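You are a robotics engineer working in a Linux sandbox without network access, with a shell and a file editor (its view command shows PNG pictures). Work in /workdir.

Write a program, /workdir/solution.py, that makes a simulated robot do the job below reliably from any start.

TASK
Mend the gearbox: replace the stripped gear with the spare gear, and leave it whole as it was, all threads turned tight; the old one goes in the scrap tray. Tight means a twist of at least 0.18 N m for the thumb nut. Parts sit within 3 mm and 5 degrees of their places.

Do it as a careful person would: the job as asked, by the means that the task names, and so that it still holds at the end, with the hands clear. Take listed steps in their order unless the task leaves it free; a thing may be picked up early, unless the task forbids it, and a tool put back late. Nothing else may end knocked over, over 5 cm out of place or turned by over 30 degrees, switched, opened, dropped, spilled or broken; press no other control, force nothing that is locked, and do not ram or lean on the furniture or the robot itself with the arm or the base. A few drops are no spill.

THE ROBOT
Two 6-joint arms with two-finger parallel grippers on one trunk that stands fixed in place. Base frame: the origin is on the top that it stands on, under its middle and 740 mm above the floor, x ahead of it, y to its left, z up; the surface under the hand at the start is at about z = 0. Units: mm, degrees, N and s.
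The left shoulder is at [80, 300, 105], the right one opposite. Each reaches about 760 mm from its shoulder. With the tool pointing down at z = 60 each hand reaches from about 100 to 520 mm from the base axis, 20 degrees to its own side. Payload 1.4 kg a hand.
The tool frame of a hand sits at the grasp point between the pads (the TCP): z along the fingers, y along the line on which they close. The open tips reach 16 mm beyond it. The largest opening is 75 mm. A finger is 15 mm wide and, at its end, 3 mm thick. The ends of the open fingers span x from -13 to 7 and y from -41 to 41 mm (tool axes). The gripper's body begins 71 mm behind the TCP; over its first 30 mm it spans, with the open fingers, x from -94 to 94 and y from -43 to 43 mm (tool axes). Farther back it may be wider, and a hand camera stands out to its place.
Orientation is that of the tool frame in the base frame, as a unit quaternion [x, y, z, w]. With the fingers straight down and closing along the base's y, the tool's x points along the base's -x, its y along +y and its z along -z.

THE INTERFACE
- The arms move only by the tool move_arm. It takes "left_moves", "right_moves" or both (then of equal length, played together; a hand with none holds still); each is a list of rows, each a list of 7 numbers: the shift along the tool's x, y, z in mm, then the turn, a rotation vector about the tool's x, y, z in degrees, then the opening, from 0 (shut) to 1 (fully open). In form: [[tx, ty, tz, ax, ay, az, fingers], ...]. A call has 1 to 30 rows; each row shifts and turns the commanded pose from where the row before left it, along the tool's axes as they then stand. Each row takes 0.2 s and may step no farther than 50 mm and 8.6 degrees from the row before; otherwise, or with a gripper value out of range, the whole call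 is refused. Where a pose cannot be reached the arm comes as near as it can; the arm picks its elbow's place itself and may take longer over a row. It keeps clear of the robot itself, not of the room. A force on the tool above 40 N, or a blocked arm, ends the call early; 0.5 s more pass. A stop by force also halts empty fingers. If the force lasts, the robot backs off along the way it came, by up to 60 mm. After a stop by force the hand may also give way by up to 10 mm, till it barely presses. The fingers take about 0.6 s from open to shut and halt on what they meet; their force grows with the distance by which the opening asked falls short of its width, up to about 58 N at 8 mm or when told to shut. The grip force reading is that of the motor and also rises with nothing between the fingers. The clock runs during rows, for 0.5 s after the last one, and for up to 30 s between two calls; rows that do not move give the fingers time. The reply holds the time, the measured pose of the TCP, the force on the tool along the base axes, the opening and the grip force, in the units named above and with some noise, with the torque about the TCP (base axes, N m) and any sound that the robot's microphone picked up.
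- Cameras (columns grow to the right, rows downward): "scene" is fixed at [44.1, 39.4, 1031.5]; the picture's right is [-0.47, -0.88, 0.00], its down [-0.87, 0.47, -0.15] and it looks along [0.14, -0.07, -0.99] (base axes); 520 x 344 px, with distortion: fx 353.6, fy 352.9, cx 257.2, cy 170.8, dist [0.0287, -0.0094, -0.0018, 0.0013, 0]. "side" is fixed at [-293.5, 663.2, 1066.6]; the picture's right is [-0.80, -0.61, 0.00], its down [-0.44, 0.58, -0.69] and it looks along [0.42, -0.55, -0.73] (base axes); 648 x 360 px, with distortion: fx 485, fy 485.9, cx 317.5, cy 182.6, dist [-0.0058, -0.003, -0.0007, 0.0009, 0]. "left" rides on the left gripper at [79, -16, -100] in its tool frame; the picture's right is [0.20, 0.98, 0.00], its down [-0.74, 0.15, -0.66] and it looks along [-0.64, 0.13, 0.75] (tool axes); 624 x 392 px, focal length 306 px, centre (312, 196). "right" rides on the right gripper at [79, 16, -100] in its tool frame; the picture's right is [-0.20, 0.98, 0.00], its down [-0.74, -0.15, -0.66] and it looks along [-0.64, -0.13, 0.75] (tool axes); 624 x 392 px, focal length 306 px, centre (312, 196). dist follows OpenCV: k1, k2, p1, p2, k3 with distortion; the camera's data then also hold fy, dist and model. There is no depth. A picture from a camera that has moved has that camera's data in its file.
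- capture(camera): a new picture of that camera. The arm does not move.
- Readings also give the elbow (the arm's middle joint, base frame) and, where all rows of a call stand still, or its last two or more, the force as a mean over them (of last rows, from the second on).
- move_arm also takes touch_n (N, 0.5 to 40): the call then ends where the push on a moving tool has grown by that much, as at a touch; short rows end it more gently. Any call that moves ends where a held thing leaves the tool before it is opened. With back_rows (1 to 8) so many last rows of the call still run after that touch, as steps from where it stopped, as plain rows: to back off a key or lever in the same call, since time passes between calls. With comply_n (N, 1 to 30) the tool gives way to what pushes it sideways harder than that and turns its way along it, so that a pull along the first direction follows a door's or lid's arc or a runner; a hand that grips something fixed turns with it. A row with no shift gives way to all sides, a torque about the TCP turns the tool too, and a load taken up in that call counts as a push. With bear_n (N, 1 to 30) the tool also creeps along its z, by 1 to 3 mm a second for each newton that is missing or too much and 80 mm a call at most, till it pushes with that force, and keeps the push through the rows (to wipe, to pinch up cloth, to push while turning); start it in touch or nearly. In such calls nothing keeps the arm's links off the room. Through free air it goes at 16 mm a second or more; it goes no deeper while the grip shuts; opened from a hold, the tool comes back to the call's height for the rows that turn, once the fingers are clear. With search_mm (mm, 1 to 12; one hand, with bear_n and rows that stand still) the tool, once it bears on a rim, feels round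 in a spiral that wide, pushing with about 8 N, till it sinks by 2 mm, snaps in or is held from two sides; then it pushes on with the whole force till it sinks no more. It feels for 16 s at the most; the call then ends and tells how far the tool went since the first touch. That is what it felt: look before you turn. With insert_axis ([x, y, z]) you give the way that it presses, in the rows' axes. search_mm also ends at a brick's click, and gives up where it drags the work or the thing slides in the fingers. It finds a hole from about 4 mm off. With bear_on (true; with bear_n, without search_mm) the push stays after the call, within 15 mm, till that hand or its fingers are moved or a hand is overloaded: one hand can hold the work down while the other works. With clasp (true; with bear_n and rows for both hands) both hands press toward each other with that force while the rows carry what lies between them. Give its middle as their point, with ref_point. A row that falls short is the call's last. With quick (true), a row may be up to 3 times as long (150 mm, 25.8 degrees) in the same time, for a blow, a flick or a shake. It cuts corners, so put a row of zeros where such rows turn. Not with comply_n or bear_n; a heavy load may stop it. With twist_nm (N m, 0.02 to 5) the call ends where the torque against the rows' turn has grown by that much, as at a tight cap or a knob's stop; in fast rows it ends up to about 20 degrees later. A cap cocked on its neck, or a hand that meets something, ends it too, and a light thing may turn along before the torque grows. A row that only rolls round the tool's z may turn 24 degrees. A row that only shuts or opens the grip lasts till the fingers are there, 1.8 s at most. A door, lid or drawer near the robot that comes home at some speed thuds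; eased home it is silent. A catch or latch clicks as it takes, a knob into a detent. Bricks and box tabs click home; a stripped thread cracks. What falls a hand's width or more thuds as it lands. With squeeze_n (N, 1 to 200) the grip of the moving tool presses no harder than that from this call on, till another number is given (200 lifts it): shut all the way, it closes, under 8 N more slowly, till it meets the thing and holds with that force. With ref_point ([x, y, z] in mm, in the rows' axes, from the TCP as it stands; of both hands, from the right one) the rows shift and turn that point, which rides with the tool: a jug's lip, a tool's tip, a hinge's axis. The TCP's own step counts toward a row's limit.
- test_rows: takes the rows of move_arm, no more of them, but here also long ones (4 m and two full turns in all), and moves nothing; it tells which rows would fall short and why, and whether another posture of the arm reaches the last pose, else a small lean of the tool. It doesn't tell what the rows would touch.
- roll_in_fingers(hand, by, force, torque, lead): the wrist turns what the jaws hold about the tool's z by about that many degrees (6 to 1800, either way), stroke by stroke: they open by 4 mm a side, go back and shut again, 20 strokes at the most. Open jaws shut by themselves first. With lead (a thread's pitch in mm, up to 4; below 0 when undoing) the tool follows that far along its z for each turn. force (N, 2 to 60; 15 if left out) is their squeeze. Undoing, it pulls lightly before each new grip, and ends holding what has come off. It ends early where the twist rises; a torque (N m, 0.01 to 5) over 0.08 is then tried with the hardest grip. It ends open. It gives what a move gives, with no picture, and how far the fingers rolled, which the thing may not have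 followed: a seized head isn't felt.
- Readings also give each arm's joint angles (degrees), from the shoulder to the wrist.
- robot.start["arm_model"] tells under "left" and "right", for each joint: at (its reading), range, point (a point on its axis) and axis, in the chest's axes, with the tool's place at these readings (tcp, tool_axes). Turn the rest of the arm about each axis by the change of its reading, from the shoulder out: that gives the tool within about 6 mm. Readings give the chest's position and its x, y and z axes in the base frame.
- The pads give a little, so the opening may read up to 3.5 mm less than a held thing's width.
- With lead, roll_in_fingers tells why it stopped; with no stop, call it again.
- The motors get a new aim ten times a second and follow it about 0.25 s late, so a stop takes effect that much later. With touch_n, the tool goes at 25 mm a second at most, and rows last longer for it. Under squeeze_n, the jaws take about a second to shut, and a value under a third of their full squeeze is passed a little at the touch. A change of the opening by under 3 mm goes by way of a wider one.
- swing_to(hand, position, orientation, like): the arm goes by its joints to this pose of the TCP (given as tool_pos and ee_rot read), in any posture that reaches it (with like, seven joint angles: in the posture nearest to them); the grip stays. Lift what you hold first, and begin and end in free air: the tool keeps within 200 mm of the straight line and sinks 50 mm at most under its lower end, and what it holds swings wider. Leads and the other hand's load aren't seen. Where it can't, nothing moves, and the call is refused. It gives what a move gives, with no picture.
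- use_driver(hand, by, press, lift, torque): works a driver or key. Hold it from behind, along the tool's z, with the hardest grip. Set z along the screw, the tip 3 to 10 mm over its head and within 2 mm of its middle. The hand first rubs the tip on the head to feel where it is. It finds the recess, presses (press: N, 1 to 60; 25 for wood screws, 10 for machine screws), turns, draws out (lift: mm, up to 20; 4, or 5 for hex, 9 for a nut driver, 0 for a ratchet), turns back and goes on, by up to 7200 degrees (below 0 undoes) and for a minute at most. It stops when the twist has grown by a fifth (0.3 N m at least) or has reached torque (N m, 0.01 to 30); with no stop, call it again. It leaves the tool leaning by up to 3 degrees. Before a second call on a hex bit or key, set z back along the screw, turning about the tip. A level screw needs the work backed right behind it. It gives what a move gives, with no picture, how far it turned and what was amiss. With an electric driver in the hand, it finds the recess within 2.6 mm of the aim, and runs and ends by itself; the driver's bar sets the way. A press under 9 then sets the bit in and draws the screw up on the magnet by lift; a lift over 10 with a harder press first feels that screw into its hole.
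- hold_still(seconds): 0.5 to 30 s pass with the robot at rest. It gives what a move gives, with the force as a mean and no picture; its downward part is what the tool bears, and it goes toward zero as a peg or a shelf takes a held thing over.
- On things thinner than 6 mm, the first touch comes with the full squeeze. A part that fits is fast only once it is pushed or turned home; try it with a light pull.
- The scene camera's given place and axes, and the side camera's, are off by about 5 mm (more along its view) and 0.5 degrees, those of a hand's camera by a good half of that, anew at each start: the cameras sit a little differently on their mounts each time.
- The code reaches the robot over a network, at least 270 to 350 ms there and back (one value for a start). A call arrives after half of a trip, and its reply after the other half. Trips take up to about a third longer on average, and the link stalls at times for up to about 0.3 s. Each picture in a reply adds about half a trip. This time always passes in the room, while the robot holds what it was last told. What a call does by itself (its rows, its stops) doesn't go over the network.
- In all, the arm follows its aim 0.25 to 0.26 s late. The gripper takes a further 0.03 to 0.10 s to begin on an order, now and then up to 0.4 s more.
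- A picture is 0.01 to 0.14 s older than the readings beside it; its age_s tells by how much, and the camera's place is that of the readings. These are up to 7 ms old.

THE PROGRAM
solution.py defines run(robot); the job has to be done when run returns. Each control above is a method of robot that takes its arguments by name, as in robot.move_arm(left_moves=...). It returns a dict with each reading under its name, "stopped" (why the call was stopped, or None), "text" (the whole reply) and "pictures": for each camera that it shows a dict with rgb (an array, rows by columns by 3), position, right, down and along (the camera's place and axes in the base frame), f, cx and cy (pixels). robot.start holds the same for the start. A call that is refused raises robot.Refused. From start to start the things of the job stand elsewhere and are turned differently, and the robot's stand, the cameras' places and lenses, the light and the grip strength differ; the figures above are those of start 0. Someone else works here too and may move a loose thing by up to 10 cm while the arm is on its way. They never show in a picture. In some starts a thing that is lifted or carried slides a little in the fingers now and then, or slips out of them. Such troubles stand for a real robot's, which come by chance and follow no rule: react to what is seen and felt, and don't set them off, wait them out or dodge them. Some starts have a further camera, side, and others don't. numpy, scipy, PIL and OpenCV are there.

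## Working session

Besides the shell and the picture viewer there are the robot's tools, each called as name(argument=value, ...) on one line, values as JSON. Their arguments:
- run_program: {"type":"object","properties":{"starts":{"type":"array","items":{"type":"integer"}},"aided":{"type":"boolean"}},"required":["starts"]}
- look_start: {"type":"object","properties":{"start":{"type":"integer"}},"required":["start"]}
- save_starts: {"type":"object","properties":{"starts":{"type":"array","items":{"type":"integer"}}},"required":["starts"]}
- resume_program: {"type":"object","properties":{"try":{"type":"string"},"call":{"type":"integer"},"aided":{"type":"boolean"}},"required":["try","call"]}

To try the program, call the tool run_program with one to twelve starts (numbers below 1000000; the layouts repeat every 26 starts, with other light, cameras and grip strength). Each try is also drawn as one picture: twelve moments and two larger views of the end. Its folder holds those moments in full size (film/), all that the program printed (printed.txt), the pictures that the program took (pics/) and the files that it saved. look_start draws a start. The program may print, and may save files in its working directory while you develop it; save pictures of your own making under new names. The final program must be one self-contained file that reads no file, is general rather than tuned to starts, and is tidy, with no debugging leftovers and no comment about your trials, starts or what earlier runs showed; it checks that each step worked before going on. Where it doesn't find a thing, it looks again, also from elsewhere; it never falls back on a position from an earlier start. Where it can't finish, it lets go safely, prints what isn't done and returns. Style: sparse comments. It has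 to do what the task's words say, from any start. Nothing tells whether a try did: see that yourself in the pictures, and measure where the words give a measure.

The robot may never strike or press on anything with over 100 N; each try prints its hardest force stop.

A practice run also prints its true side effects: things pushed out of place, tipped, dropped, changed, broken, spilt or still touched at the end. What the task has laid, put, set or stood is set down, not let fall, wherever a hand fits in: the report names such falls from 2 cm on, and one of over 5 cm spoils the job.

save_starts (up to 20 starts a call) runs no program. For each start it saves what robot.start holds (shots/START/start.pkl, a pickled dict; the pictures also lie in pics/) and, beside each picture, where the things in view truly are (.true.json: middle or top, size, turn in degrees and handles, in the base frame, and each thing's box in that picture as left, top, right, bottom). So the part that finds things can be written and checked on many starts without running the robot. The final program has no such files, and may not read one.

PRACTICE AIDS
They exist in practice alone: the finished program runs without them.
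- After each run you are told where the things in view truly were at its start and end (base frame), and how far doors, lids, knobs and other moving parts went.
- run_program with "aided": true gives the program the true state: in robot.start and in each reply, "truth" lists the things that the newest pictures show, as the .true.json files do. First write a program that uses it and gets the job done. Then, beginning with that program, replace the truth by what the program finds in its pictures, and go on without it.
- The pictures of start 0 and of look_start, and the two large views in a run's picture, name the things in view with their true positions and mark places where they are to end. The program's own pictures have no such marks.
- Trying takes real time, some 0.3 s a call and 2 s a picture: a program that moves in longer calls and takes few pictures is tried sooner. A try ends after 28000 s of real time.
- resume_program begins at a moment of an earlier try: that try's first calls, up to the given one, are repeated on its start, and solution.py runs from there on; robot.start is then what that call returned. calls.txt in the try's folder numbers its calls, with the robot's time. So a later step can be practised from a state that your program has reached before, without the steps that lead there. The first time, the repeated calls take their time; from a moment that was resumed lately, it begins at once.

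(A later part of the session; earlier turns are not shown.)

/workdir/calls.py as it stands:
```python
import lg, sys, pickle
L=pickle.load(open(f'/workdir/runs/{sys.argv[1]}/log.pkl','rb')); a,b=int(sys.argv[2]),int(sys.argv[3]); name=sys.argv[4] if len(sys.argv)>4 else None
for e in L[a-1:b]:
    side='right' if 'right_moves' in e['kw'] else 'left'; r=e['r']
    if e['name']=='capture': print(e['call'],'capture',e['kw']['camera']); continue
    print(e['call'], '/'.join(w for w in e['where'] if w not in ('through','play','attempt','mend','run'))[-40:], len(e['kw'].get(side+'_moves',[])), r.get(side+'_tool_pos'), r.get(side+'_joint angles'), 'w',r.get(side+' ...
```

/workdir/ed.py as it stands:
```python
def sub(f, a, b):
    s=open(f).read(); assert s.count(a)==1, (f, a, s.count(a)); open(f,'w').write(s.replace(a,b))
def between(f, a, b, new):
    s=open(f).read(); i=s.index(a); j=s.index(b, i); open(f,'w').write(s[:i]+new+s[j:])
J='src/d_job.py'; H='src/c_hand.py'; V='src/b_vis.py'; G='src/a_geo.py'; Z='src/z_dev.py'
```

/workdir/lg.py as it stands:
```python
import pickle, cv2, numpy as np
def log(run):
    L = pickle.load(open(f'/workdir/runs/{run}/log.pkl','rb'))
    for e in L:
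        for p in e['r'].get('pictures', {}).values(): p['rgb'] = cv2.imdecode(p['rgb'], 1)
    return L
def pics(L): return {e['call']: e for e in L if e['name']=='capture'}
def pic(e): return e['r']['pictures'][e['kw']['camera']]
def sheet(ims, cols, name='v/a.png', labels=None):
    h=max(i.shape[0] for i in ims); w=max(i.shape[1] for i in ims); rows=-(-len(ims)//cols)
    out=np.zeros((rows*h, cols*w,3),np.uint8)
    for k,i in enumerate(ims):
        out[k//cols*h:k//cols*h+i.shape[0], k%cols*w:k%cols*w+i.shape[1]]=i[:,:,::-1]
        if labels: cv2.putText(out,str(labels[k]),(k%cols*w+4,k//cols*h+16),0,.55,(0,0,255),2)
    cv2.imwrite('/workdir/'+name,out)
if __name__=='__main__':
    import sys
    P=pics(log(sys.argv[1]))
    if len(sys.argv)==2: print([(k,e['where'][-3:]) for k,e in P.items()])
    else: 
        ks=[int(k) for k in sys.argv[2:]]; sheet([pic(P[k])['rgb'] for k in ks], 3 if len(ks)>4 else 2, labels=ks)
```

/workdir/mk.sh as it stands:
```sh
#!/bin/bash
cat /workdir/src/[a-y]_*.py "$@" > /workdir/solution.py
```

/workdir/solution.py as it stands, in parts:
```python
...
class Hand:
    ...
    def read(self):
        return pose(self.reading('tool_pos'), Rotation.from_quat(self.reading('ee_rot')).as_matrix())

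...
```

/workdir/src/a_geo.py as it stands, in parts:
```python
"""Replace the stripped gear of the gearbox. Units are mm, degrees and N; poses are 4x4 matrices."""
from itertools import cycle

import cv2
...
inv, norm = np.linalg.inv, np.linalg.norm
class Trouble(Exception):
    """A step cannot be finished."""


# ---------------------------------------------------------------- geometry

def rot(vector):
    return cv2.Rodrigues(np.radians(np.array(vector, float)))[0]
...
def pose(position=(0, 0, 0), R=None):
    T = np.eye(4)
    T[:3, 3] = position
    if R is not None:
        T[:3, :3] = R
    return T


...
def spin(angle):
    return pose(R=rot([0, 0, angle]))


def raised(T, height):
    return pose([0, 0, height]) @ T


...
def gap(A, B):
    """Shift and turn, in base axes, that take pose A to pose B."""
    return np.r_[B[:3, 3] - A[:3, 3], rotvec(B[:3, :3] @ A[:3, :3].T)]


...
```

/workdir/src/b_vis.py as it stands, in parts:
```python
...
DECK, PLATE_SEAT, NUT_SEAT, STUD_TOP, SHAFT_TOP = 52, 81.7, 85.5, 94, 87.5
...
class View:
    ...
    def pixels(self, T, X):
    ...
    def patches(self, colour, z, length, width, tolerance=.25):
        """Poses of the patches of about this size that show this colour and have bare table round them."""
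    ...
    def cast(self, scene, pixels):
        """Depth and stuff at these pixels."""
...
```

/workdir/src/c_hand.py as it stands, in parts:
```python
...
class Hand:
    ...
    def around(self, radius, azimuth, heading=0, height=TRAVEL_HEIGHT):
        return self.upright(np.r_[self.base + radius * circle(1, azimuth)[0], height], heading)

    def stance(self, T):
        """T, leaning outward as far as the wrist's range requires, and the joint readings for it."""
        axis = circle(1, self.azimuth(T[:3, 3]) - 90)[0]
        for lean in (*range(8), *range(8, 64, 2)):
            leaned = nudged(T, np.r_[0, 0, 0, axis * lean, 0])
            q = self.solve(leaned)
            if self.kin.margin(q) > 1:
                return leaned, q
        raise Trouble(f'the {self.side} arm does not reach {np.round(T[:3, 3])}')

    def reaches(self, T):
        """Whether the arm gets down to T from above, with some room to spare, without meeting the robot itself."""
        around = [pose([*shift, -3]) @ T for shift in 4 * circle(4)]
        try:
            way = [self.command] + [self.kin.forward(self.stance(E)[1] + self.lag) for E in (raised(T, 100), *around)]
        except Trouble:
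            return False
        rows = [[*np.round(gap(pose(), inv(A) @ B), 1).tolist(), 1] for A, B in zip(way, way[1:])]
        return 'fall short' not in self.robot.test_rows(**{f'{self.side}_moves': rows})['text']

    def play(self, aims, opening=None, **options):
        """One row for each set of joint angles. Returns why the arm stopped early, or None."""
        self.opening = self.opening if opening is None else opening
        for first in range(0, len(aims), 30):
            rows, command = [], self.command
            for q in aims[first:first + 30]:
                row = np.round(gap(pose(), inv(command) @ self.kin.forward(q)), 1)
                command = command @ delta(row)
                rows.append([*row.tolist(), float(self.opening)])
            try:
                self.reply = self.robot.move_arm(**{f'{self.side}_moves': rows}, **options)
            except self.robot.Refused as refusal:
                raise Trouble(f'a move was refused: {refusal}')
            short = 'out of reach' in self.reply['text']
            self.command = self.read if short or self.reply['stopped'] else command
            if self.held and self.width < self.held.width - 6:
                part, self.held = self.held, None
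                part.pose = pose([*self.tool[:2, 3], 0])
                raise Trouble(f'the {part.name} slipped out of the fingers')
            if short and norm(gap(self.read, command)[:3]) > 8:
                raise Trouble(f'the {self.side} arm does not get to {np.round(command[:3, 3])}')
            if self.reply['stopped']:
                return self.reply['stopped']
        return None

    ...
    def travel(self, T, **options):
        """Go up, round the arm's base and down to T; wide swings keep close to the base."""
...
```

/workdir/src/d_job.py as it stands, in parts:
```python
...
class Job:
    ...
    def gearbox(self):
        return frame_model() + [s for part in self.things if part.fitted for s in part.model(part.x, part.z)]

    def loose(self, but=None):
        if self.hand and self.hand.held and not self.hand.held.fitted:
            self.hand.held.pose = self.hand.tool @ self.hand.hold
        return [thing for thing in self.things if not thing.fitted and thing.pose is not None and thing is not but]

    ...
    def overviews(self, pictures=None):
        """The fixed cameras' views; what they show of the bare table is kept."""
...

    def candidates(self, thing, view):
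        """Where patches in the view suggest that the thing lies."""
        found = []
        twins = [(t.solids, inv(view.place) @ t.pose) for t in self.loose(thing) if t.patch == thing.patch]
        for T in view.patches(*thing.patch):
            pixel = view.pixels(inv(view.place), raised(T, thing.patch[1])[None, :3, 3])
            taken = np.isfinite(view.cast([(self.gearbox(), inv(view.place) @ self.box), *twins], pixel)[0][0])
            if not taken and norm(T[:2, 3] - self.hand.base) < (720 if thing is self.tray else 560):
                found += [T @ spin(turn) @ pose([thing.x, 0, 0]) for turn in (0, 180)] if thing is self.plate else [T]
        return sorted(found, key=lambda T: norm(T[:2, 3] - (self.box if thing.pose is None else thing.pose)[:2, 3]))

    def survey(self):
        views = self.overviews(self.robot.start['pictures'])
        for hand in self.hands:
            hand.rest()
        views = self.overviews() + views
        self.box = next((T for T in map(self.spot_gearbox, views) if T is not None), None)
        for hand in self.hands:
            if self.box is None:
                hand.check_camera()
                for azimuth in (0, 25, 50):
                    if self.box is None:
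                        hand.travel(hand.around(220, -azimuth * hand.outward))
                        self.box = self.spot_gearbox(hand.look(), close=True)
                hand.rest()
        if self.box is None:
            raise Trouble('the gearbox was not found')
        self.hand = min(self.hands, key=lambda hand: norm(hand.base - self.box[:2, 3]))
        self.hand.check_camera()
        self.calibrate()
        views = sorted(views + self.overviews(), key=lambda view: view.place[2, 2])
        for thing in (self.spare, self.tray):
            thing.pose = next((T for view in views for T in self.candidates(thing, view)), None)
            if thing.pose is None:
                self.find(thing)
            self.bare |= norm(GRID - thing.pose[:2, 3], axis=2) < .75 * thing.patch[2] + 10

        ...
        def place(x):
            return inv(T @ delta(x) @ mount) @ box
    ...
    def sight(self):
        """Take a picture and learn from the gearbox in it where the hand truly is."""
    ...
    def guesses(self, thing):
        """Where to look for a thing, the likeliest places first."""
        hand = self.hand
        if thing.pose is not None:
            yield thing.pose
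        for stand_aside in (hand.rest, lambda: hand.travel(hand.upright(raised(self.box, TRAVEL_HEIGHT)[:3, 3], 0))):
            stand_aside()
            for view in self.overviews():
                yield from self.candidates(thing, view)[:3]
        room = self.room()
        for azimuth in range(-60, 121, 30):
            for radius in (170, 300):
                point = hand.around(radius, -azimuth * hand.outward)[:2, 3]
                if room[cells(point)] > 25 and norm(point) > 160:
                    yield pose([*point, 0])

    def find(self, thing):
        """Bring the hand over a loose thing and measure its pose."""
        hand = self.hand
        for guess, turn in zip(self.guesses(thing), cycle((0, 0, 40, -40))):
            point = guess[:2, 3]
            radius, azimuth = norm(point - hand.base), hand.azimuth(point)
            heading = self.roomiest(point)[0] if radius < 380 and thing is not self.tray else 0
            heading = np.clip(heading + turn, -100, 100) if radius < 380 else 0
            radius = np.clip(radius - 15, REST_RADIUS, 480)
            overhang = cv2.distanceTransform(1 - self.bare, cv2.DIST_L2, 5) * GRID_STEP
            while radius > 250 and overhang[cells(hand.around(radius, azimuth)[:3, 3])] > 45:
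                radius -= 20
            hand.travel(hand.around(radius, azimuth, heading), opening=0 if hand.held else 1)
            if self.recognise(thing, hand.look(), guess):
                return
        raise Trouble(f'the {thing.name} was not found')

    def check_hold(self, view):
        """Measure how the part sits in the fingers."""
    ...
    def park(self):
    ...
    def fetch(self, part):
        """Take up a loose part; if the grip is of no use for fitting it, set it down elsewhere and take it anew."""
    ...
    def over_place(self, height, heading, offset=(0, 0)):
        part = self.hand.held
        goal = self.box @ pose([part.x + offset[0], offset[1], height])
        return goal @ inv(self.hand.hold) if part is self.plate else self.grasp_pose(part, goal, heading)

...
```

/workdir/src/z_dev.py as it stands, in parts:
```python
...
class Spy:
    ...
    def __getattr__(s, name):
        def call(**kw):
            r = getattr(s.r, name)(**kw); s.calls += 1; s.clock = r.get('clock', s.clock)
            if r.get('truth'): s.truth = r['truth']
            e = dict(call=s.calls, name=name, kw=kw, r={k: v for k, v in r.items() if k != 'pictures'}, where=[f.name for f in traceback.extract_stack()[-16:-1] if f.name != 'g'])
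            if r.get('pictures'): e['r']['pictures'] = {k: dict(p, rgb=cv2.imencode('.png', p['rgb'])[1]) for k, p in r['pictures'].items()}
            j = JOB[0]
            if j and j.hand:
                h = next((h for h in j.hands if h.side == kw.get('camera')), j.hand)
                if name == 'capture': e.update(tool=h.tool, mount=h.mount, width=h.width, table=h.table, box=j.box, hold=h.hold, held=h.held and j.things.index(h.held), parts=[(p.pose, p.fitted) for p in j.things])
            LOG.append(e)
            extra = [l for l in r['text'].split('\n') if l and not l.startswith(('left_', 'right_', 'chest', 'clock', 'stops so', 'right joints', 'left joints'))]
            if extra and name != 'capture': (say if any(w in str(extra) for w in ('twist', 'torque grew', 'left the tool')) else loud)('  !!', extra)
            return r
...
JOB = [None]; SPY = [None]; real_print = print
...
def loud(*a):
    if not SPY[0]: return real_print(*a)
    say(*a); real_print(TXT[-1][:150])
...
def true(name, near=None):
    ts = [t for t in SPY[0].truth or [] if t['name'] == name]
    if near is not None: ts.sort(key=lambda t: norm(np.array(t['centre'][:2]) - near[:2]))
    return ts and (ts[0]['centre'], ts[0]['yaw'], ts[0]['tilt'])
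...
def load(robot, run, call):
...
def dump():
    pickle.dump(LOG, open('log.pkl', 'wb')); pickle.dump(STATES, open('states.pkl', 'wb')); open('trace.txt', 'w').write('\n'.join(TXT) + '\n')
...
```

run_program(starts=[77,59,74,75,64,65,62,67], aided=true)

```text
start 77: the program ran to its end; ended at 869 s after 528 calls; force stops 0; side effects: none; picture: runs/023_start77/film.png
truly, at the start (base frame, mm): output gear middle [349.0, -166.0, 66.0], turned -45.0 degrees; spare gear middle [195.0, -342.0, 14.0], turned -116.0 degrees; bearing plate middle [330.0, -146.0, 87.0], turned -45.0 degrees; thumb nut middle [279.0, -95.0, 92.0], turned -45.0 degrees; thumb nut middle [381.0, -197.0, 92.0], turned -45.0 degrees; stripped gear middle [323.0, -139.0, 66.0], turned -45.0 degrees; scrap top [169.0, -10.0, 4.0], turned -21.0 degrees; gearbox leaflet middle [441.0, 31.0, 133.0], turned -55.0 degrees; scrap tray middle [169.0, -10.0, 14.0], turned -21.0 degrees
truly, at the end (base frame, mm): output gear middle [349.0, -166.0, 66.0], turned -45.0 degrees; spare gear middle [323.0, -139.0, 66.0], turned -21.0 degrees; bearing plate middle [330.0, -147.0, 87.0], turned -45.0 degrees; thumb nut middle [279.0, -95.0, 91.0], turned -152.0 degrees; thumb nut middle [381.0, -197.0, 91.0], turned -148.0 degrees; stripped gear middle [167.0, -8.0, 18.0], turned -22.0 degrees; scrap top [169.0, -10.0, 4.0], turned -21.0 degrees; cross screwdriver middle [-183.0, 522.0, 101.0], turned -45.0 degrees; tool block middle [-212.0, 552.0, 35.0], turned -45.0 degrees; track roller middle [-325.0, 502.0, 12.0], turned -45.0 degrees; scrap tray middle [169.0, -10.0, 14.0], turned -21.0 degrees
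[218 404s]   !! ["right hand would fall short: row 2, 3, 4, 5 (row 2: the arm would meet the robot's body; short by 40.0 mm and 0.0 degrees; no clear 
[219 404s]   !! ["right hand would fall short: row 4 (row 4: the arm would meet the robot's body; short by 3.0 mm and 0.0 degrees; another posture of 
[220 404s]   !! ['every row is in reach']
[276 474s]   !! ['every row is in reach']
[315 520s]   !! ['every row is in reach']
[418 687s]   !! ['every row is in reach']
[528 869s] end

start 59: the program ran to its end; ended at 513 s after 261 calls; force stops 0; side effects: none; picture: runs/023_start59/film.png
truly, at the start (base frame, mm): motor pinion middle [280.0, -43.0, 61.0], turned -90.0 degrees; output gear middle [280.0, -114.0, 66.0], turned -90.0 degrees; spare gear middle [174.0, -381.0, 14.0], turned -156.0 degrees; bearing plate middle [280.0, -87.0, 87.0], turned -90.0 degrees; thumb nut middle [280.0, -15.0, 92.0], turned -90.0 degrees; thumb nut middle [280.0, -159.0, 92.0], turned -90.0 degrees; stripped gear middle [280.0, -76.0, 66.0], turned -90.0 degrees; scrap top [197.0, 184.0, 4.0], turned -63.0 degrees; scrap tray middle [197.0, 184.0, 14.0], turned -63.0 degrees; gearbox leaflet middle [585.0, -80.0, 133.0], turned -84.0 degrees; box of circlips middle [650.0, -438.0, 37.0], turned -92.0 degrees; box of motor brushes middle [658.0, -573.0, 37.0], turned -87.0 degrees
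truly, at the end (base frame, mm): motor pinion middle [280.0, -43.0, 61.0], turned -90.0 degrees; output gear middle [280.0, -114.0, 66.0], turned -90.0 degrees; spare gear middle [174.0, -381.0, 14.0], turned -156.0 degrees; bearing plate middle [402.0, -262.0, 7.0], turned -84.0 degrees; thumb nut middle [125.0, -103.0, 7.0], turned -144.0 degrees; thumb nut middle [343.0, -299.0, 7.0], turned 164.0 degrees; stripped gear middle [199.0, 189.0, 18.0], turned -15.0 degrees; scrap top [197.0, 184.0, 4.0], turned -63.0 degrees; scrap tray middle [197.0, 184.0, 14.0], turned -63.0 degrees
[230 441s]   !! ['right hand out of reach, approached as far as the arm can: row 12 (row 12: the arm would meet the other arm; short by 8.0 mm and 1.0
[230 441s] the right arm does not get to [ 61. 179. 144.]; trying again
[237 456s]   !! ['right hand out of reach, approached as far as the arm can: row 10 (row 10: the arm would meet the other arm; short by 7.0 mm and 2.0
[237 456s] the right arm does not get to [ 61. 179. 144.]; trying again
[244 471s]   !! ['right hand out of reach, approached as far as the arm can: row 10 (row 10: the arm would meet the other arm; short by 5.0 mm and 1.0
[244 471s] the right arm does not get to [ 61. 179. 144.]; trying again
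[251 486s]   !! ['right hand out of reach, approached as far as the arm can: row 10 (row 10: the arm would meet the other arm; short by 5.0 mm and 1.0
[251 486s] the right arm does not get to [ 61. 179. 144.]; trying again
[258 500s]   !! ['right hand out of reach, approached as far as the arm can: row 10 (row 10: the arm would meet the other arm; short by 6.0 mm and 1.0
[258 500s] the right arm does not get to [ 61. 179. 144.]; giving up
[258 500s] Stopped: the spare gear could not be handled. Not done: fit the spare gear, put the bearing plate back, tighten a thumb nut, tighten a thum
[261 513s] end

start 74: the program ran to its end; ended at 890 s after 516 calls; force stops 0; side effects: none; picture: runs/023_start74/film.png
truly, at the start (base frame, mm): motor pinion middle [380.0, 196.0, 61.0], turned -135.0 degrees; output gear middle [329.0, 146.0, 66.0], turned -135.0 degrees; spare gear middle [40.0, 118.0, 14.0], turned -109.0 degrees; bearing plate middle [349.0, 165.0, 87.0], turned -135.0 degrees; thumb nut middle [400.0, 216.0, 92.0], turned -135.0 degrees; thumb nut middle [298.0, 114.0, 92.0], turned -135.0 degrees; stripped gear middle [356.0, 172.0, 66.0], turned -135.0 degrees; scrap top [484.0, 282.0, 4.0], turned -36.0 degrees; scrap tray middle [484.0, 282.0, 14.0], turned -36.0 degrees; box of circlips middle [362.0, -345.0, 37.0], turned -137.0 degrees; box of motor brushes middle [273.0, -446.0, 37.0], turned -132.0 degrees; gearbox leaflet middle [596.0, 31.0, 133.0], turned -138.0 degrees
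truly, at the end (base frame, mm): motor pinion middle [380.0, 196.0, 61.0], turned -119.0 degrees; output gear middle [329.0, 145.0, 66.0], turned -132.0 degrees; spare gear middle [356.0, 172.0, 66.0], turned -140.0 degrees; bearing plate middle [349.0, 165.0, 87.0], turned -135.0 degrees; thumb nut middle [400.0, 216.0, 91.0], turned 85.0 degrees; thumb nut middle [298.0, 114.0, 91.0], turned 95.0 degrees; stripped gear middle [485.0, 284.0, 18.0], turned -94.0 degrees; scrap top [484.0, 282.0, 4.0], turned -36.0 degrees; box of motor brushes middle [273.0, -446.0, 37.0], turned -132.0 degrees; box of circlips middle [362.0, -345.0, 37.0], turned -137.0 degrees; scrap tray middle [484.0, 282.0, 14.0], turned -36.0 degrees
[224 426s]   !! ['every row is in reach']
[277 497s]   !! ['every row is in reach']
[318 548s]   !! ['every row is in reach']
[416 715s]   !! ['every row is in reach']
[516 889s] end

start 75: the program ran to its end; ended at 898 s after 514 calls; force stops 0; side effects: none; picture: runs/023_start75/film.png
truly, at the start (base frame, mm): motor pinion middle [280.0, -43.0, 61.0], turned -90.0 degrees; output gear middle [280.0, -114.0, 66.0], turned -90.0 degrees; spare gear middle [229.0, -389.0, 14.0], turned -134.0 degrees; bearing plate middle [280.0, -87.0, 87.0], turned -90.0 degrees; thumb nut middle [280.0, -15.0, 92.0], turned -90.0 degrees; thumb nut middle [280.0, -159.0, 92.0], turned -90.0 degrees; stripped gear middle [280.0, -76.0, 66.0], turned -90.0 degrees; scrap top [293.0, 200.0, 4.0], turned -104.0 degrees; scrap tray middle [293.0, 200.0, 14.0], turned -104.0 degrees; box of circlips middle [650.0, -438.0, 37.0], turned -92.0 degrees; gearbox leaflet middle [559.0, 13.0, 133.0], turned -102.0 degrees; box of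 motor brushes middle [658.0, -573.0, 37.0], turned -87.0 degrees
truly, at the end (base frame, mm): output gear middle [280.0, -114.0, 66.0], turned -89.0 degrees; spare gear middle [280.0, -76.0, 66.0], turned -68.0 degrees; bearing plate middle [280.0, -87.0, 87.0], turned -90.0 degrees; thumb nut middle [280.0, -15.0, 91.0], turned 103.0 degrees; thumb nut middle [280.0, -159.0, 91.0], turned 108.0 degrees; stripped gear middle [298.0, 210.0, 18.0], turned -25.0 degrees; scrap top [293.0, 201.0, 4.0], turned -104.0 degrees; scrap tray middle [293.0, 201.0, 14.0], turned -104.0 degrees; cross screwdriver middle [390.0, 749.0, 101.0], turned -90.0 degrees
[212 420s]   !! ['every row is in reach']
[270 495s]   !! ['every row is in reach']
[304 538s]   !! ['every row is in reach']
[414 720s]   !! ['every row is in reach']
[514 898s] end

start 64: the program ran to its end; ended at 928 s after 546 calls; force stops 0; side effects: none; picture: runs/023_start64/film.png
truly, at the start (base frame, mm): motor pinion middle [330.0, -43.0, 61.0], turned -90.0 degrees; output gear middle [330.0, -114.0, 66.0], turned -90.0 degrees; spare gear middle [218.0, -222.0, 14.0], turned 74.0 degrees; bearing plate middle [330.0, -87.0, 87.0], turned -90.0 degrees; thumb nut middle [330.0, -15.0, 92.0], turned -90.0 degrees; thumb nut middle [330.0, -159.0, 92.0], turned -90.0 degrees; stripped gear middle [330.0, -76.0, 66.0], turned -90.0 degrees; scrap top [361.0, 195.0, 4.0], turned -75.0 degrees; scrap tray middle [361.0, 195.0, 14.0], turned -75.0 degrees; gearbox leaflet middle [533.0, -133.0, 133.0], turned -82.0 degrees; box of circlips middle [700.0, -438.0, 37.0], turned -92.0 degrees; box of motor brushes middle [708.0, -573.0, 37.0], turned -87.0 degrees
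truly, at the end (base frame, mm): output gear middle [330.0, -114.0, 66.0], turned -90.0 degrees; spare gear middle [330.0, -76.0, 66.0], turned 116.0 degrees; bearing plate middle [330.0, -87.0, 87.0], turned -90.0 degrees; thumb nut middle [330.0, -15.0, 91.0], turned 116.0 degrees; thumb nut middle [330.0, -159.0, 91.0], turned 120.0 degrees; stripped gear middle [373.0, 210.0, 18.0], turned -30.0 degrees; scrap top [362.0, 196.0, 4.0], turned -75.0 degrees; scrap tray middle [362.0, 196.0, 14.0], turned -75.0 degrees
[233 438s]   !! ['every row is in reach']
[285 502s]   !! ['every row is in reach']
[327 552s]   !! ['every row is in reach']
[338 564s] the thumb nut is no longer where it was seen; trying again
[347 578s]   !! ['every row is in reach']
[449 752s]   !! ['every row is in reach']
[546 928s] end

start 65: the program ran to its end; ended at 894 s after 523 calls; force stops 0; side effects: none; picture: runs/023_start65/film.png
truly, at the start (base frame, mm): output gear middle [349.0, -166.0, 66.0], turned -45.0 degrees; spare gear middle [159.0, -163.0, 14.0], turned -133.0 degrees; bearing plate middle [330.0, -146.0, 87.0], turned -45.0 degrees; thumb nut middle [279.0, -95.0, 92.0], turned -45.0 degrees; thumb nut middle [381.0, -197.0, 92.0], turned -45.0 degrees; stripped gear middle [323.0, -139.0, 66.0], turned -45.0 degrees; scrap top [170.0, -1.0, 4.0], turned -53.0 degrees; gearbox leaflet middle [482.0, 96.0, 133.0], turned -40.0 degrees; scrap tray middle [170.0, -1.0, 14.0], turned -53.0 degrees
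truly, at the end (base frame, mm): output gear middle [349.0, -166.0, 66.0], turned -45.0 degrees; spare gear middle [323.0, -139.0, 66.0], turned -175.0 degrees; bearing plate middle [330.0, -146.0, 87.0], turned -45.0 degrees; thumb nut middle [279.0, -95.0, 91.0], turned -154.0 degrees; thumb nut middle [381.0, -197.0, 91.0], turned -151.0 degrees; stripped gear middle [171.0, 0.0, 18.0], turned -22.0 degrees; scrap top [170.0, -1.0, 4.0], turned -53.0 degrees; scrap tray middle [170.0, -1.0, 14.0], turned -53.0 degrees
[220 416s]   !! ['every row is in reach']
[272 480s]   !! ['every row is in reach']
[313 530s]   !! ['every row is in reach']
[418 707s]   !! ['every row is in reach']
[523 894s] end

start 62: the program ran to its end; ended at 898 s after 518 calls; force stops 0; side effects: none; picture: runs/023_start62/film.png
truly, at the start (base frame, mm): output gear middle [259.0, 75.0, 66.0], turned -135.0 degrees; spare gear middle [259.0, -58.0, 14.0], turned 159.0 degrees; bearing plate middle [278.0, 94.0, 87.0], turned -135.0 degrees; thumb nut middle [329.0, 145.0, 92.0], turned -135.0 degrees; thumb nut middle [227.0, 43.0, 92.0], turned -135.0 degrees; stripped gear middle [285.0, 102.0, 66.0], turned -135.0 degrees; scrap top [428.0, 224.0, 4.0], turned 153.0 degrees; scrap tray middle [428.0, 224.0, 14.0], turned 153.0 degrees; box of circlips middle [292.0, -415.0, 37.0], turned -137.0 degrees; box of motor brushes middle [202.0, -517.0, 37.0], turned -132.0 degrees; gearbox leaflet middle [554.0, -50.0, 133.0], turned -126.0 degrees
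truly, at the end (base frame, mm): motor pinion middle [309.0, 125.0, 61.0], turned -102.0 degrees; output gear middle [259.0, 75.0, 66.0], turned -125.0 degrees; spare gear middle [285.0, 102.0, 66.0], turned 152.0 degrees; bearing plate middle [278.0, 94.0, 87.0], turned -135.0 degrees; thumb nut middle [329.0, 145.0, 91.0], turned 95.0 degrees; thumb nut middle [227.0, 43.0, 91.0], turned 95.0 degrees; stripped gear middle [430.0, 223.0, 18.0], turned -103.0 degrees; scrap top [428.0, 224.0, 4.0], turned 153.0 degrees; box of motor brushes middle [202.0, -517.0, 37.0], turned -132.0 degrees; box of circlips middle [292.0, -415.0, 37.0], turned -137.0 degrees; scrap tray middle [428.0, 224.0, 14.0], turned 153.0 degrees
[218 410s]   !! ['every row is in reach']
[220 414s] the spare gear is no longer where it was seen; trying again
[236 448s]   !! ['every row is in reach']
[289 515s]   !! ['every row is in reach']
[326 560s]   !! ['every row is in reach']
[421 725s]   !! ['every row is in reach']
[518 898s] end

start 67: the program ran to its end; ended at 963 s after 587 calls; force stops 0; side effects: none; picture: runs/023_start67/film.png
truly, at the start (base frame, mm): motor pinion middle [380.0, 196.0, 61.0], turned -135.0 degrees; output gear middle [329.0, 146.0, 66.0], turned -135.0 degrees; spare gear middle [133.0, 124.0, 14.0], turned -135.0 degrees; bearing plate middle [349.0, 165.0, 87.0], turned -135.0 degrees; thumb nut middle [400.0, 216.0, 92.0], turned -135.0 degrees; thumb nut middle [298.0, 114.0, 92.0], turned -135.0 degrees; stripped gear middle [356.0, 172.0, 66.0], turned -135.0 degrees; scrap top [495.0, 341.0, 4.0], turned -15.0 degrees; box of circlips middle [362.0, -345.0, 37.0], turned -137.0 degrees; scrap tray middle [495.0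, 341.0, 14.0], turned -15.0 degrees; box of motor brushes middle [273.0, -446.0, 37.0], turned -132.0 degrees; gearbox leaflet middle [540.0, -10.0, 133.0], turned -131.0 degrees
truly, at the end (base frame, mm): motor pinion middle [380.0, 196.0, 61.0], turned -135.0 degrees; output gear middle [329.0, 146.0, 66.0], turned -135.0 degrees; spare gear middle [356.0, 172.0, 66.0], turned -111.0 degrees; bearing plate middle [349.0, 164.0, 87.0], turned -135.0 degrees; thumb nut middle [400.0, 216.0, 91.0], turned 89.0 degrees; thumb nut middle [298.0, 114.0, 91.0], turned 90.0 degrees; stripped gear middle [497.0, 343.0, 18.0], turned -87.0 degrees; scrap top [495.0, 341.0, 4.0], turned -15.0 degrees; box of motor brushes middle [273.0, -446.0, 37.0], turned -132.0 degrees; box of circlips middle [362.0, -345.0, 37.0], turned -137.0 degrees; scrap tray middle [495.0, 341.0, 14.0], turned -15.0 degrees
[218 407s]   !! ['every row is in reach']
[308 521s]   !! ['every row is in reach']
[312 527s] the bearing plate is no longer where it was seen; trying again
[321 540s]   !! ['every row is in reach']
[332 554s] the bearing plate slipped out of the fingers; trying again
[341 568s]   !! ["left hand would fall short: row 4 (row 4: the arm would meet the robot's body; short by 4.0 mm and 0.0 degrees; another posture of t
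[342 568s]   !! ['every row is in reach']
[352 581s] the bearing plate slipped out of the fingers; trying again
[361 595s]   !! ['every row is in reach']
[397 638s]   !! ['every row is in reach']
[490 795s]   !! ['every row is in reach']
[587 962s] end
```

```bash
cd /workdir && sed -i "s/if extra and name != 'capture':/if extra and name not in ('capture', 'test_rows'):/" src/z_dev.py && python3 calls.py 023_start67 328 333 plate | cut -c1-230; python3 calls.py 023_start67 348 353 plate | cut -c1-230; grep -E "push" runs/023_start62/trace.txt | cut -c1-150;  awk -F'[][ ]' '$2>=10 && $2<=20' runs/023_start59/trace.txt | cut -c1-200; awk -F'[][ ]' '$2>=212 && $2<=237' runs/023_start59/trace.txt | cut -c1-200; python3 lg.py 023_start59 | tr ')' '\n' | head -12
```

```text
328 capture left
329 install/pick/fetch/take_up/close_on/grip 1 [100.2, -15.9, 24.5] [80.5, 21.1, 0.0, 102.5, 54.2, 87.9, 8.4] w 16.9 50.1 [0.1, 1.6, 0.2] -0.01 ([100.0, -7.0, 7.0], -162.0, 0)
330 <module>/install/pick/fetch/take_up/move 4 [100.6, -14.5, 43.2] [80.4, 20.1, 0.0, 99.4, 58.8, 87.9, 8.3] w 16.9 49.8 [0.0, -0.5, -0.8] -0.01 ([100.0, -7.0, 25.0], -162.0, 0)
331 capture left
332 e/<module>/install/thread_on/travel/move 17 [102.2, -20.0, 120.2] [80.4, 18.0, 0.0, 84.4, 74.7, 88.1, 8.2] w 0.1 37.8 [-0.7, 2.2, 0.1] 0.05 ([93.0, -28.0, 7.0], -176.0, 0)
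333 _as_main/_run_code/<module>/recover/grip 1 [101.8, -19.9, 120.3] [80.4, 18.0, 0.0, 84.4, 74.7, 88.1, 8.2] w 32.1 0.1 [-0.7, 1.5, 0.2] 0.0 ([93.0, -28.0, 7.0], -176.0, 0)
348 capture left
349 install/pick/fetch/take_up/close_on/grip 1 [94.0, -39.5, 24.7] [83.2, 26.0, 0.0, 95.3, 56.6, 87.8, 0.0] w 16.9 49.9 [0.1, -0.7, 1.6] 0.03 ([93.0, -28.0, 7.0], -176.0, 0)
350 <module>/install/pick/fetch/take_up/move 4 [94.7, -38.6, 42.1] [83.1, 25.4, 0.0, 92.2, 60.9, 87.8, -0.1] w 16.9 50.3 [-0.1, -2.3, -2.2] 0.0 ([93.0, -28.0, 23.0], -177.0, 0)
351 capture left
352 e/<module>/install/thread_on/travel/move 17 [94.3, -46.3, 118.6] [83.3, 24.1, 0.0, 76.3, 76.7, 87.7, 0.1] w 0.4 36.6 [1.1, -0.4, 1.1] -0.02 ([103.0, -37.0, 7.0], -174.0, 0)
353 _as_main/_run_code/<module>/recover/grip 1 [94.3, -46.2, 118.6] [83.3, 24.1, 0.0, 76.3, 76.7, 87.7, 0.1] w 32.2 0.0 [0.1, -1.3, 0.7] 0.03 ([103.0, -37.0, 7.0], -174.0, 0)
[267 485s] push False -3 62.7 [4.5, -3.4, 6.1]
[269 488s] push False 2 62.2 [1.4, -2.0, 4.6]
[271 491s] push False 7 61.6 [-0.4, 0.1, 4.0]
[273 493s] push False 12 61.3 [0.6, -0.6, 4.5]
[275 496s] push False 5 59.6 [0.1, -1.2, 6.4]
[277 500s] push False -3 57.7 [2.6, -1.7, 4.0]
[279 502s] push False -8 56.6 [2.2, -0.8, 4.6]
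[281 505s] push True -13 53.0 [2.2, -1.2, 4.1]
[319 552s] push True -3 82.0 [3.9, -4.1, 0.7]
[10 26s] sight 0.93 316 [ 5.72  5.83  0.13 -2.03 -1.65  2.55]
[12 32s] sight 0.92 270 [-2.25 -0.64 -2.43 -0.36 -0.15  0.03]
[14 40s] sight 0.81 205 [-0.12  0.8   2.34  0.44  0.09  0.32]
[16 40s] survey [278.2  -94.45] -90.3 [ 48. 217.] [196.8 177.4] [ -0.95   0.87  -1.96  -0.78  -1.86   1.71 -15.21  -8.64  -2.81   0.27   0.28   0.23  -0.09   0.14  -0.  ]
[16 40s] == remove thumb nut
[19 50s] sight 0.92 286 [-1.43 -0.37 -0.74  0.46 -0.14 -0.27]
[20 52s] settle 0.85 [-0.03 -0.1   0.07 -0.12  0.01  0.  ]
[213 408s] sight 0.96 161 [-0.45  0.31 -0.33 -0.12 -0.07 -0.04]
[213 408s] measure stripped gear True 0.84 26 [-0.55 -0.86  0.6   0.07  0.02  0.  ] [277.3  -84.12 102.12] tilt 0.2 ([279.0, -77.0, 115.0], -90.0, 0)
[213 408s] == find scrap tray
[215 414s] measure scrap tray True 0.93 62 [ 4.32 -3.    4.43 -0.03 -0.02 -0.3 ] [197.55 182.6    4.43] tilt 0.0 ([197.0, 184.0, 14.0], -63.0, 0)
[217 416s] measure scrap tray True 0.94 62 [-2.42  1.62 -0.01 -0.03 -0.06 -0.67] [197.17 179.71   4.42] tilt 0.1 ([197.0, 184.0, 14.0], -63.0, 0)
[219 418s] measure scrap tray True 0.81 87 [ 0.93  1.29  0.55 -0.04 -0.17  0.08] [195.61 179.99   4.97] tilt 0.3 ([197.0, 184.0, 14.0], -63.0, 0)
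[223 424s] lower 11.9 [-1.3, -5.6, -0.8] [194.95 177.25  43.71] 14
[229 437s] == install spare gear
[229 437s] == find spare gear
[230 441s]   !! ['right hand out of reach, approached as far as the arm can: row 12 (row 12: the arm would meet the other arm; short by 8.0 mm and 1.0 degrees)']
[230 441s] the right arm does not get to [ 61. 179. 144.]; trying again
[230 441s] == recover spare gear
[234 448s] sight 0.95 170 [ 0.76  0.21  0.32  0.08  0.2  -0.14]
[234 448s] measure spare gear False 0.10 3 [ 0.01  0.05  1.11 -0.02  0.01 -0.  ] [278.26 -83.7   52.  ] tilt 0.0 ([174.0, -381.0, 14.0], -156.0, 0)
[236 452s] sight 0.95 138 [-0.4  -0.36 -0.21  0.14 -0.19  0.25]
[236 452s] measure spare gear False 0.13 4 [-0.08  0.08  1.86 -0.05 -0.09 -0.  ] [278.26 -83.7   52.  ] tilt 0.0 ([174.0, -381.0, 14.0], -156.0, 0)
[236 452s] == install spare gear
[236 452s] == find spare gear
[237 456s]   !! ['right hand out of reach, approached as far as the arm can: row 10 (row 10: the arm would meet the other arm; short by 7.0 mm and 2.0 degrees)']
[237 456s] the right arm does not get to [ 61. 179. 144.]; trying again
[237 456s] == recover spare gear
[(5, ['mend', 'survey', 'overviews']
, (6, ['mend', 'survey', 'overviews']
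, (8, ['survey', 'check_camera', 'look']
, (10, ['calibrate', 'sight', 'look']
, (12, ['calibrate', 'sight', 'look']
, (14, ['calibrate', 'sight', 'look']
, (15, ['mend', 'survey', 'overviews']
, (16, ['mend', 'survey', 'overviews']
, (19, ['grip_nut', 'sight', 'look']
, (78, ['remove', 'park', 'look']
, (90, ['remove', 'park', 'look']
, (92, ['grip_nut', 'sight', 'look']
```

```bash
cd /workdir && grep "== " runs/023_start67/trace.txt | head -20 | tr '\n' ' '; python3 - <<'EOF'
import lg
P=lg.pics(lg.log('023_start59')); import pickle
lg.sheet([lg.pic(P[k])['rgb'] for k in (5,15)],2,labels=[5,15])
EOF
```

```text
[17 40s] == remove thumb nut [77 164s] == park [90 182s] == remove thumb nut [149 308s] == park [163 327s] == remove bearing plate [178 346s] == park [190 362s] == scrap stripped gear [199 379s] == find scrap tray [215 403s] == install spare gear [215 403s] == find spare gear [305 517s] == install bearing plate [305 517s] == find bearing plate [312 527s] == recover bearing plate [318 536s] == install bearing plate [318 536s] == find bearing plate [332 554s] == recover bearing plate [338 564s] == install bearing plate [338 564s] == find bearing plate [352 581s] == recover bearing plate [358 590s] == install bearing plate 
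```

View /workdir/v/a.png

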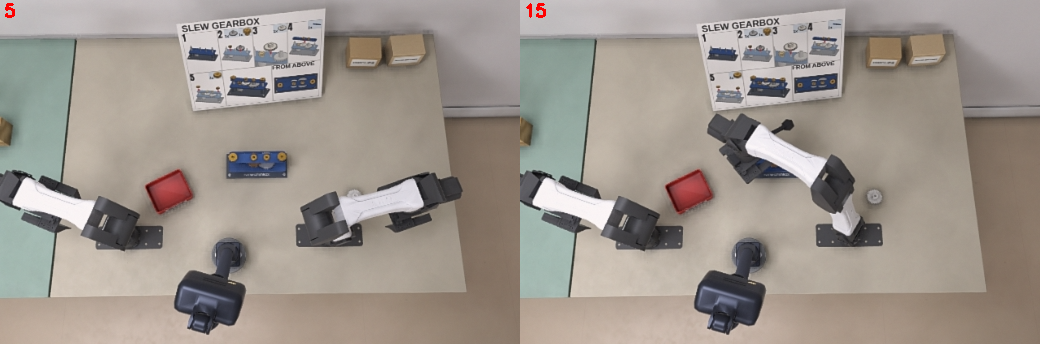

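```bash
cd /workdir && cat > e6.py <<'EOF'
from ed import *
sub(G, "from itertools import cycle\n", "from contextlib import suppress\nfrom itertools import cycle\n")
sub(G, '''    """A step cannot be finished."""
''', '''    """A step cannot be finished."""


class OutOfReach(Trouble):
    pass
''')
sub(H, "raise Trouble(f'the {self.side} arm does not reach", "raise OutOfReach(f'the {self.side} arm does not reach")
sub(H, "raise Trouble(f'the {self.side} arm does not get to", "raise OutOfReach(f'the {self.side} arm does not get to")
sub(H, """        except Trouble:
            return False""", """        except OutOfReach:
            return False""")
sub(J, """            hand.travel(hand.around(radius, azimuth, heading), opening=0 if hand.held else 1)
""", """            with suppress(OutOfReach):
                hand.travel(hand.around(radius, azimuth, heading), opening=0 if hand.held else 1)
""")
between(J, "    def candidates(self", "    def survey(self", '''    def candidates(self, thing, *views):
        """Where patches in the views suggest that the thing lies, the likeliest places first."""
        found, known = [], [(t.solids, t.pose) for t in self.loose(thing) if t.patch == thing.patch]
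        for view in views:
            scene = [(solids, inv(view.place) @ T) for solids, T in [(self.gearbox(), self.box), *known]]
            for T in view.patches(*thing.patch):
                pixel = view.pixels(inv(view.place), raised(T, thing.patch[1])[None, :3, 3])
                new = np.isinf(view.cast(scene, pixel)[0][0]) and all(norm(gap(T, E)[:2]) > 25 for E in found)
                if new and norm(T[:2, 3] - self.hand.base) < (720 if thing is self.tray else 560):
                    found.append(T)
        found.sort(key=lambda T: norm(T[:2, 3] - (self.box if thing.pose is None else thing.pose)[:2, 3]))
        if thing is self.plate:
            return [T @ spin(turn) @ pose([thing.x, 0, 0]) for T in found for turn in (0, 180)]
        return found

''')
sub(J, """        views = sorted(views + self.overviews(), key=lambda view: view.place[2, 2])
        for thing in (self.spare, self.tray):
            thing.pose = next((T for view in views for T in self.candidates(thing, view)), None)
            if thing.pose is None:
                self.find(thing)
""", """        views = sorted(views + self.overviews(), key=lambda view: view.place[2, 2])
        for thing in (self.tray, self.spare):
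            thing.pose = next(iter(self.candidates(thing, *views)), None)
            if thing.pose is None or thing is self.spare:
                self.find(thing)
""")
sub(J, """            for view in self.overviews():
                yield from self.candidates(thing, view)[:3]
""", """            yield from self.candidates(thing, *self.overviews())[:4]
""")
EOF
python3 e6.py; cat > src/zz_t.py <<'EOF'


def run(robot):
    robot = SPY[0] = Spy(robot); job = JOB[0] = load(robot, '023_start67', 215)
    try:
        for i, part in enumerate([job.spare, job.nuts[0]] * 7 + [job.plate] * 5):
            try:
                job.fetch(part); h0 = job.hand.hold.copy()
                job.hand.travel(job.over_place(STUD_TOP + 15, job.crosswise))
                job.check_hold(job.sight()[0])
                job.park()
                d = (job.hand.hold - h0)[:3, 3]
                if d[2] > 1.2 or h0[2, 3] > part.grip + 1.5: loud('slide', part.name, i, d, h0[2, 3])
            except Trouble as t:
                robot.capture(camera='scene'); loud(i, t, true(part.name))
                if job.hand.held: job.park()
    finally: dump()
EOF
./mk.sh src/z_dev.py src/zz_t.py
```

```text
(no output)
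```

resume_program(try="023_start67", call=215, aided=true)

```text
start 67: the program ran to its end; ended at 1077 s after 513 calls; force stops 0; side effects: none; picture: runs/024_start67/film.png
truly, at the start (base frame, mm): motor pinion middle [380.0, 196.0, 61.0], turned -135.0 degrees; output gear middle [329.0, 146.0, 66.0], turned -135.0 degrees; spare gear middle [133.0, 124.0, 14.0], turned -135.0 degrees; bearing plate middle [349.0, 165.0, 87.0], turned -135.0 degrees; thumb nut middle [400.0, 216.0, 92.0], turned -135.0 degrees; thumb nut middle [298.0, 114.0, 92.0], turned -135.0 degrees; stripped gear middle [356.0, 172.0, 66.0], turned -135.0 degrees; scrap top [495.0, 341.0, 4.0], turned -15.0 degrees; box of circlips middle [362.0, -345.0, 37.0], turned -137.0 degrees; scrap tray middle [495.0, 341.0, 14.0], turned -15.0 degrees; box of motor brushes middle [273.0, -446.0, 37.0], turned -132.0 degrees; gearbox leaflet middle [540.0, -10.0, 133.0], turned -131.0 degrees
truly, at the end (base frame, mm): motor pinion middle [380.0, 196.0, 61.0], turned -135.0 degrees; output gear middle [329.0, 146.0, 66.0], turned -135.0 degrees; spare gear middle [142.0, 90.0, 14.0], turned -136.0 degrees; bearing plate middle [171.0, -18.0, 7.0], turned -160.0 degrees; thumb nut middle [250.0, 297.0, 7.0], turned 144.0 degrees; thumb nut middle [310.0, 354.0, 7.0], turned -161.0 degrees; stripped gear middle [496.0, 342.0, 18.0], turned -87.0 degrees; scrap top [495.0, 341.0, 4.0], turned -15.0 degrees; box of motor brushes middle [273.0, -446.0, 37.0], turned -132.0 degrees; box of circlips middle [362.0, -345.0, 37.0], turned -137.0 degrees; gearbox leaflet middle [540.0, -10.0, 133.0], turned -131.0 degrees
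[37 445s] 1 the thumb nut is no longer where it was seen ([260.0, 369.0, 7.0], 159.0, 0)
[201 661s] 7 the thumb nut slipped out of the fingers ([248.0, 295.0, 7.0], 144.0, 0)
[322 822s] slide thumb nut 11 [-0.81  0.29  1.34] 22.22165452876897
```

```bash
cd /workdir; cat mk.sh; ./mk.sh; wc -l solution.py; python -c "import ast;ast.parse(open('solution.py').read())"; ls src runs
```

```text
#!/bin/bash
cat /workdir/src/[a-y]_*.py "$@" > /workdir/solution.py
1353 solution.py
runs:
003_start0
004_start0
005_start0
005_start1
005_start9
006_start0
007_start0
008_start0
009_start0
010_start0
011_start0
012_start0
013_start1
013_start10
013_start11
013_start12
013_start2
013_start3
013_start4
013_start5
013_start6
013_start7
013_start8
013_start9
014_start1
014_start11
014_start17
014_start19
014_start2
014_start22
014_start24
014_start4
014_start5
014_start7
014_start8
014_start9
015_start0
015_start1
015_start12
015_start19
015_start20
015_start22
015_start23
015_start25
015_start3
015_start4
015_start7
015_start8
016_start19
016_start28
016_start32
016_start36
016_start37
016_start39
016_start4
016_start40
016_start41
016_start42
016_start43
016_start8
017_start44
017_start45
017_start46
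017_start47
017_start48
017_start49
017_start50
017_start51
017_start52
017_start53
017_start55
017_start57
018_start44
019_start44
020_start0
020_start1
020_start2
020_start3
020_start4
020_start5
020_start7
020_start9
021_start103
021_start129
021_start155
021_start181
021_start207
021_start233
021_start25
021_start259
021_start285
021_start311
021_start51
021_start77
022_start77
023_start59
023_start62
023_start64
023_start65
023_start67
023_start74
023_start75
023_start77
024_start67

src:
a_geo.py
b_vis.py
c_hand.py
d_job.py
z_dev.py
zz_drop.py
zz_t.py
```

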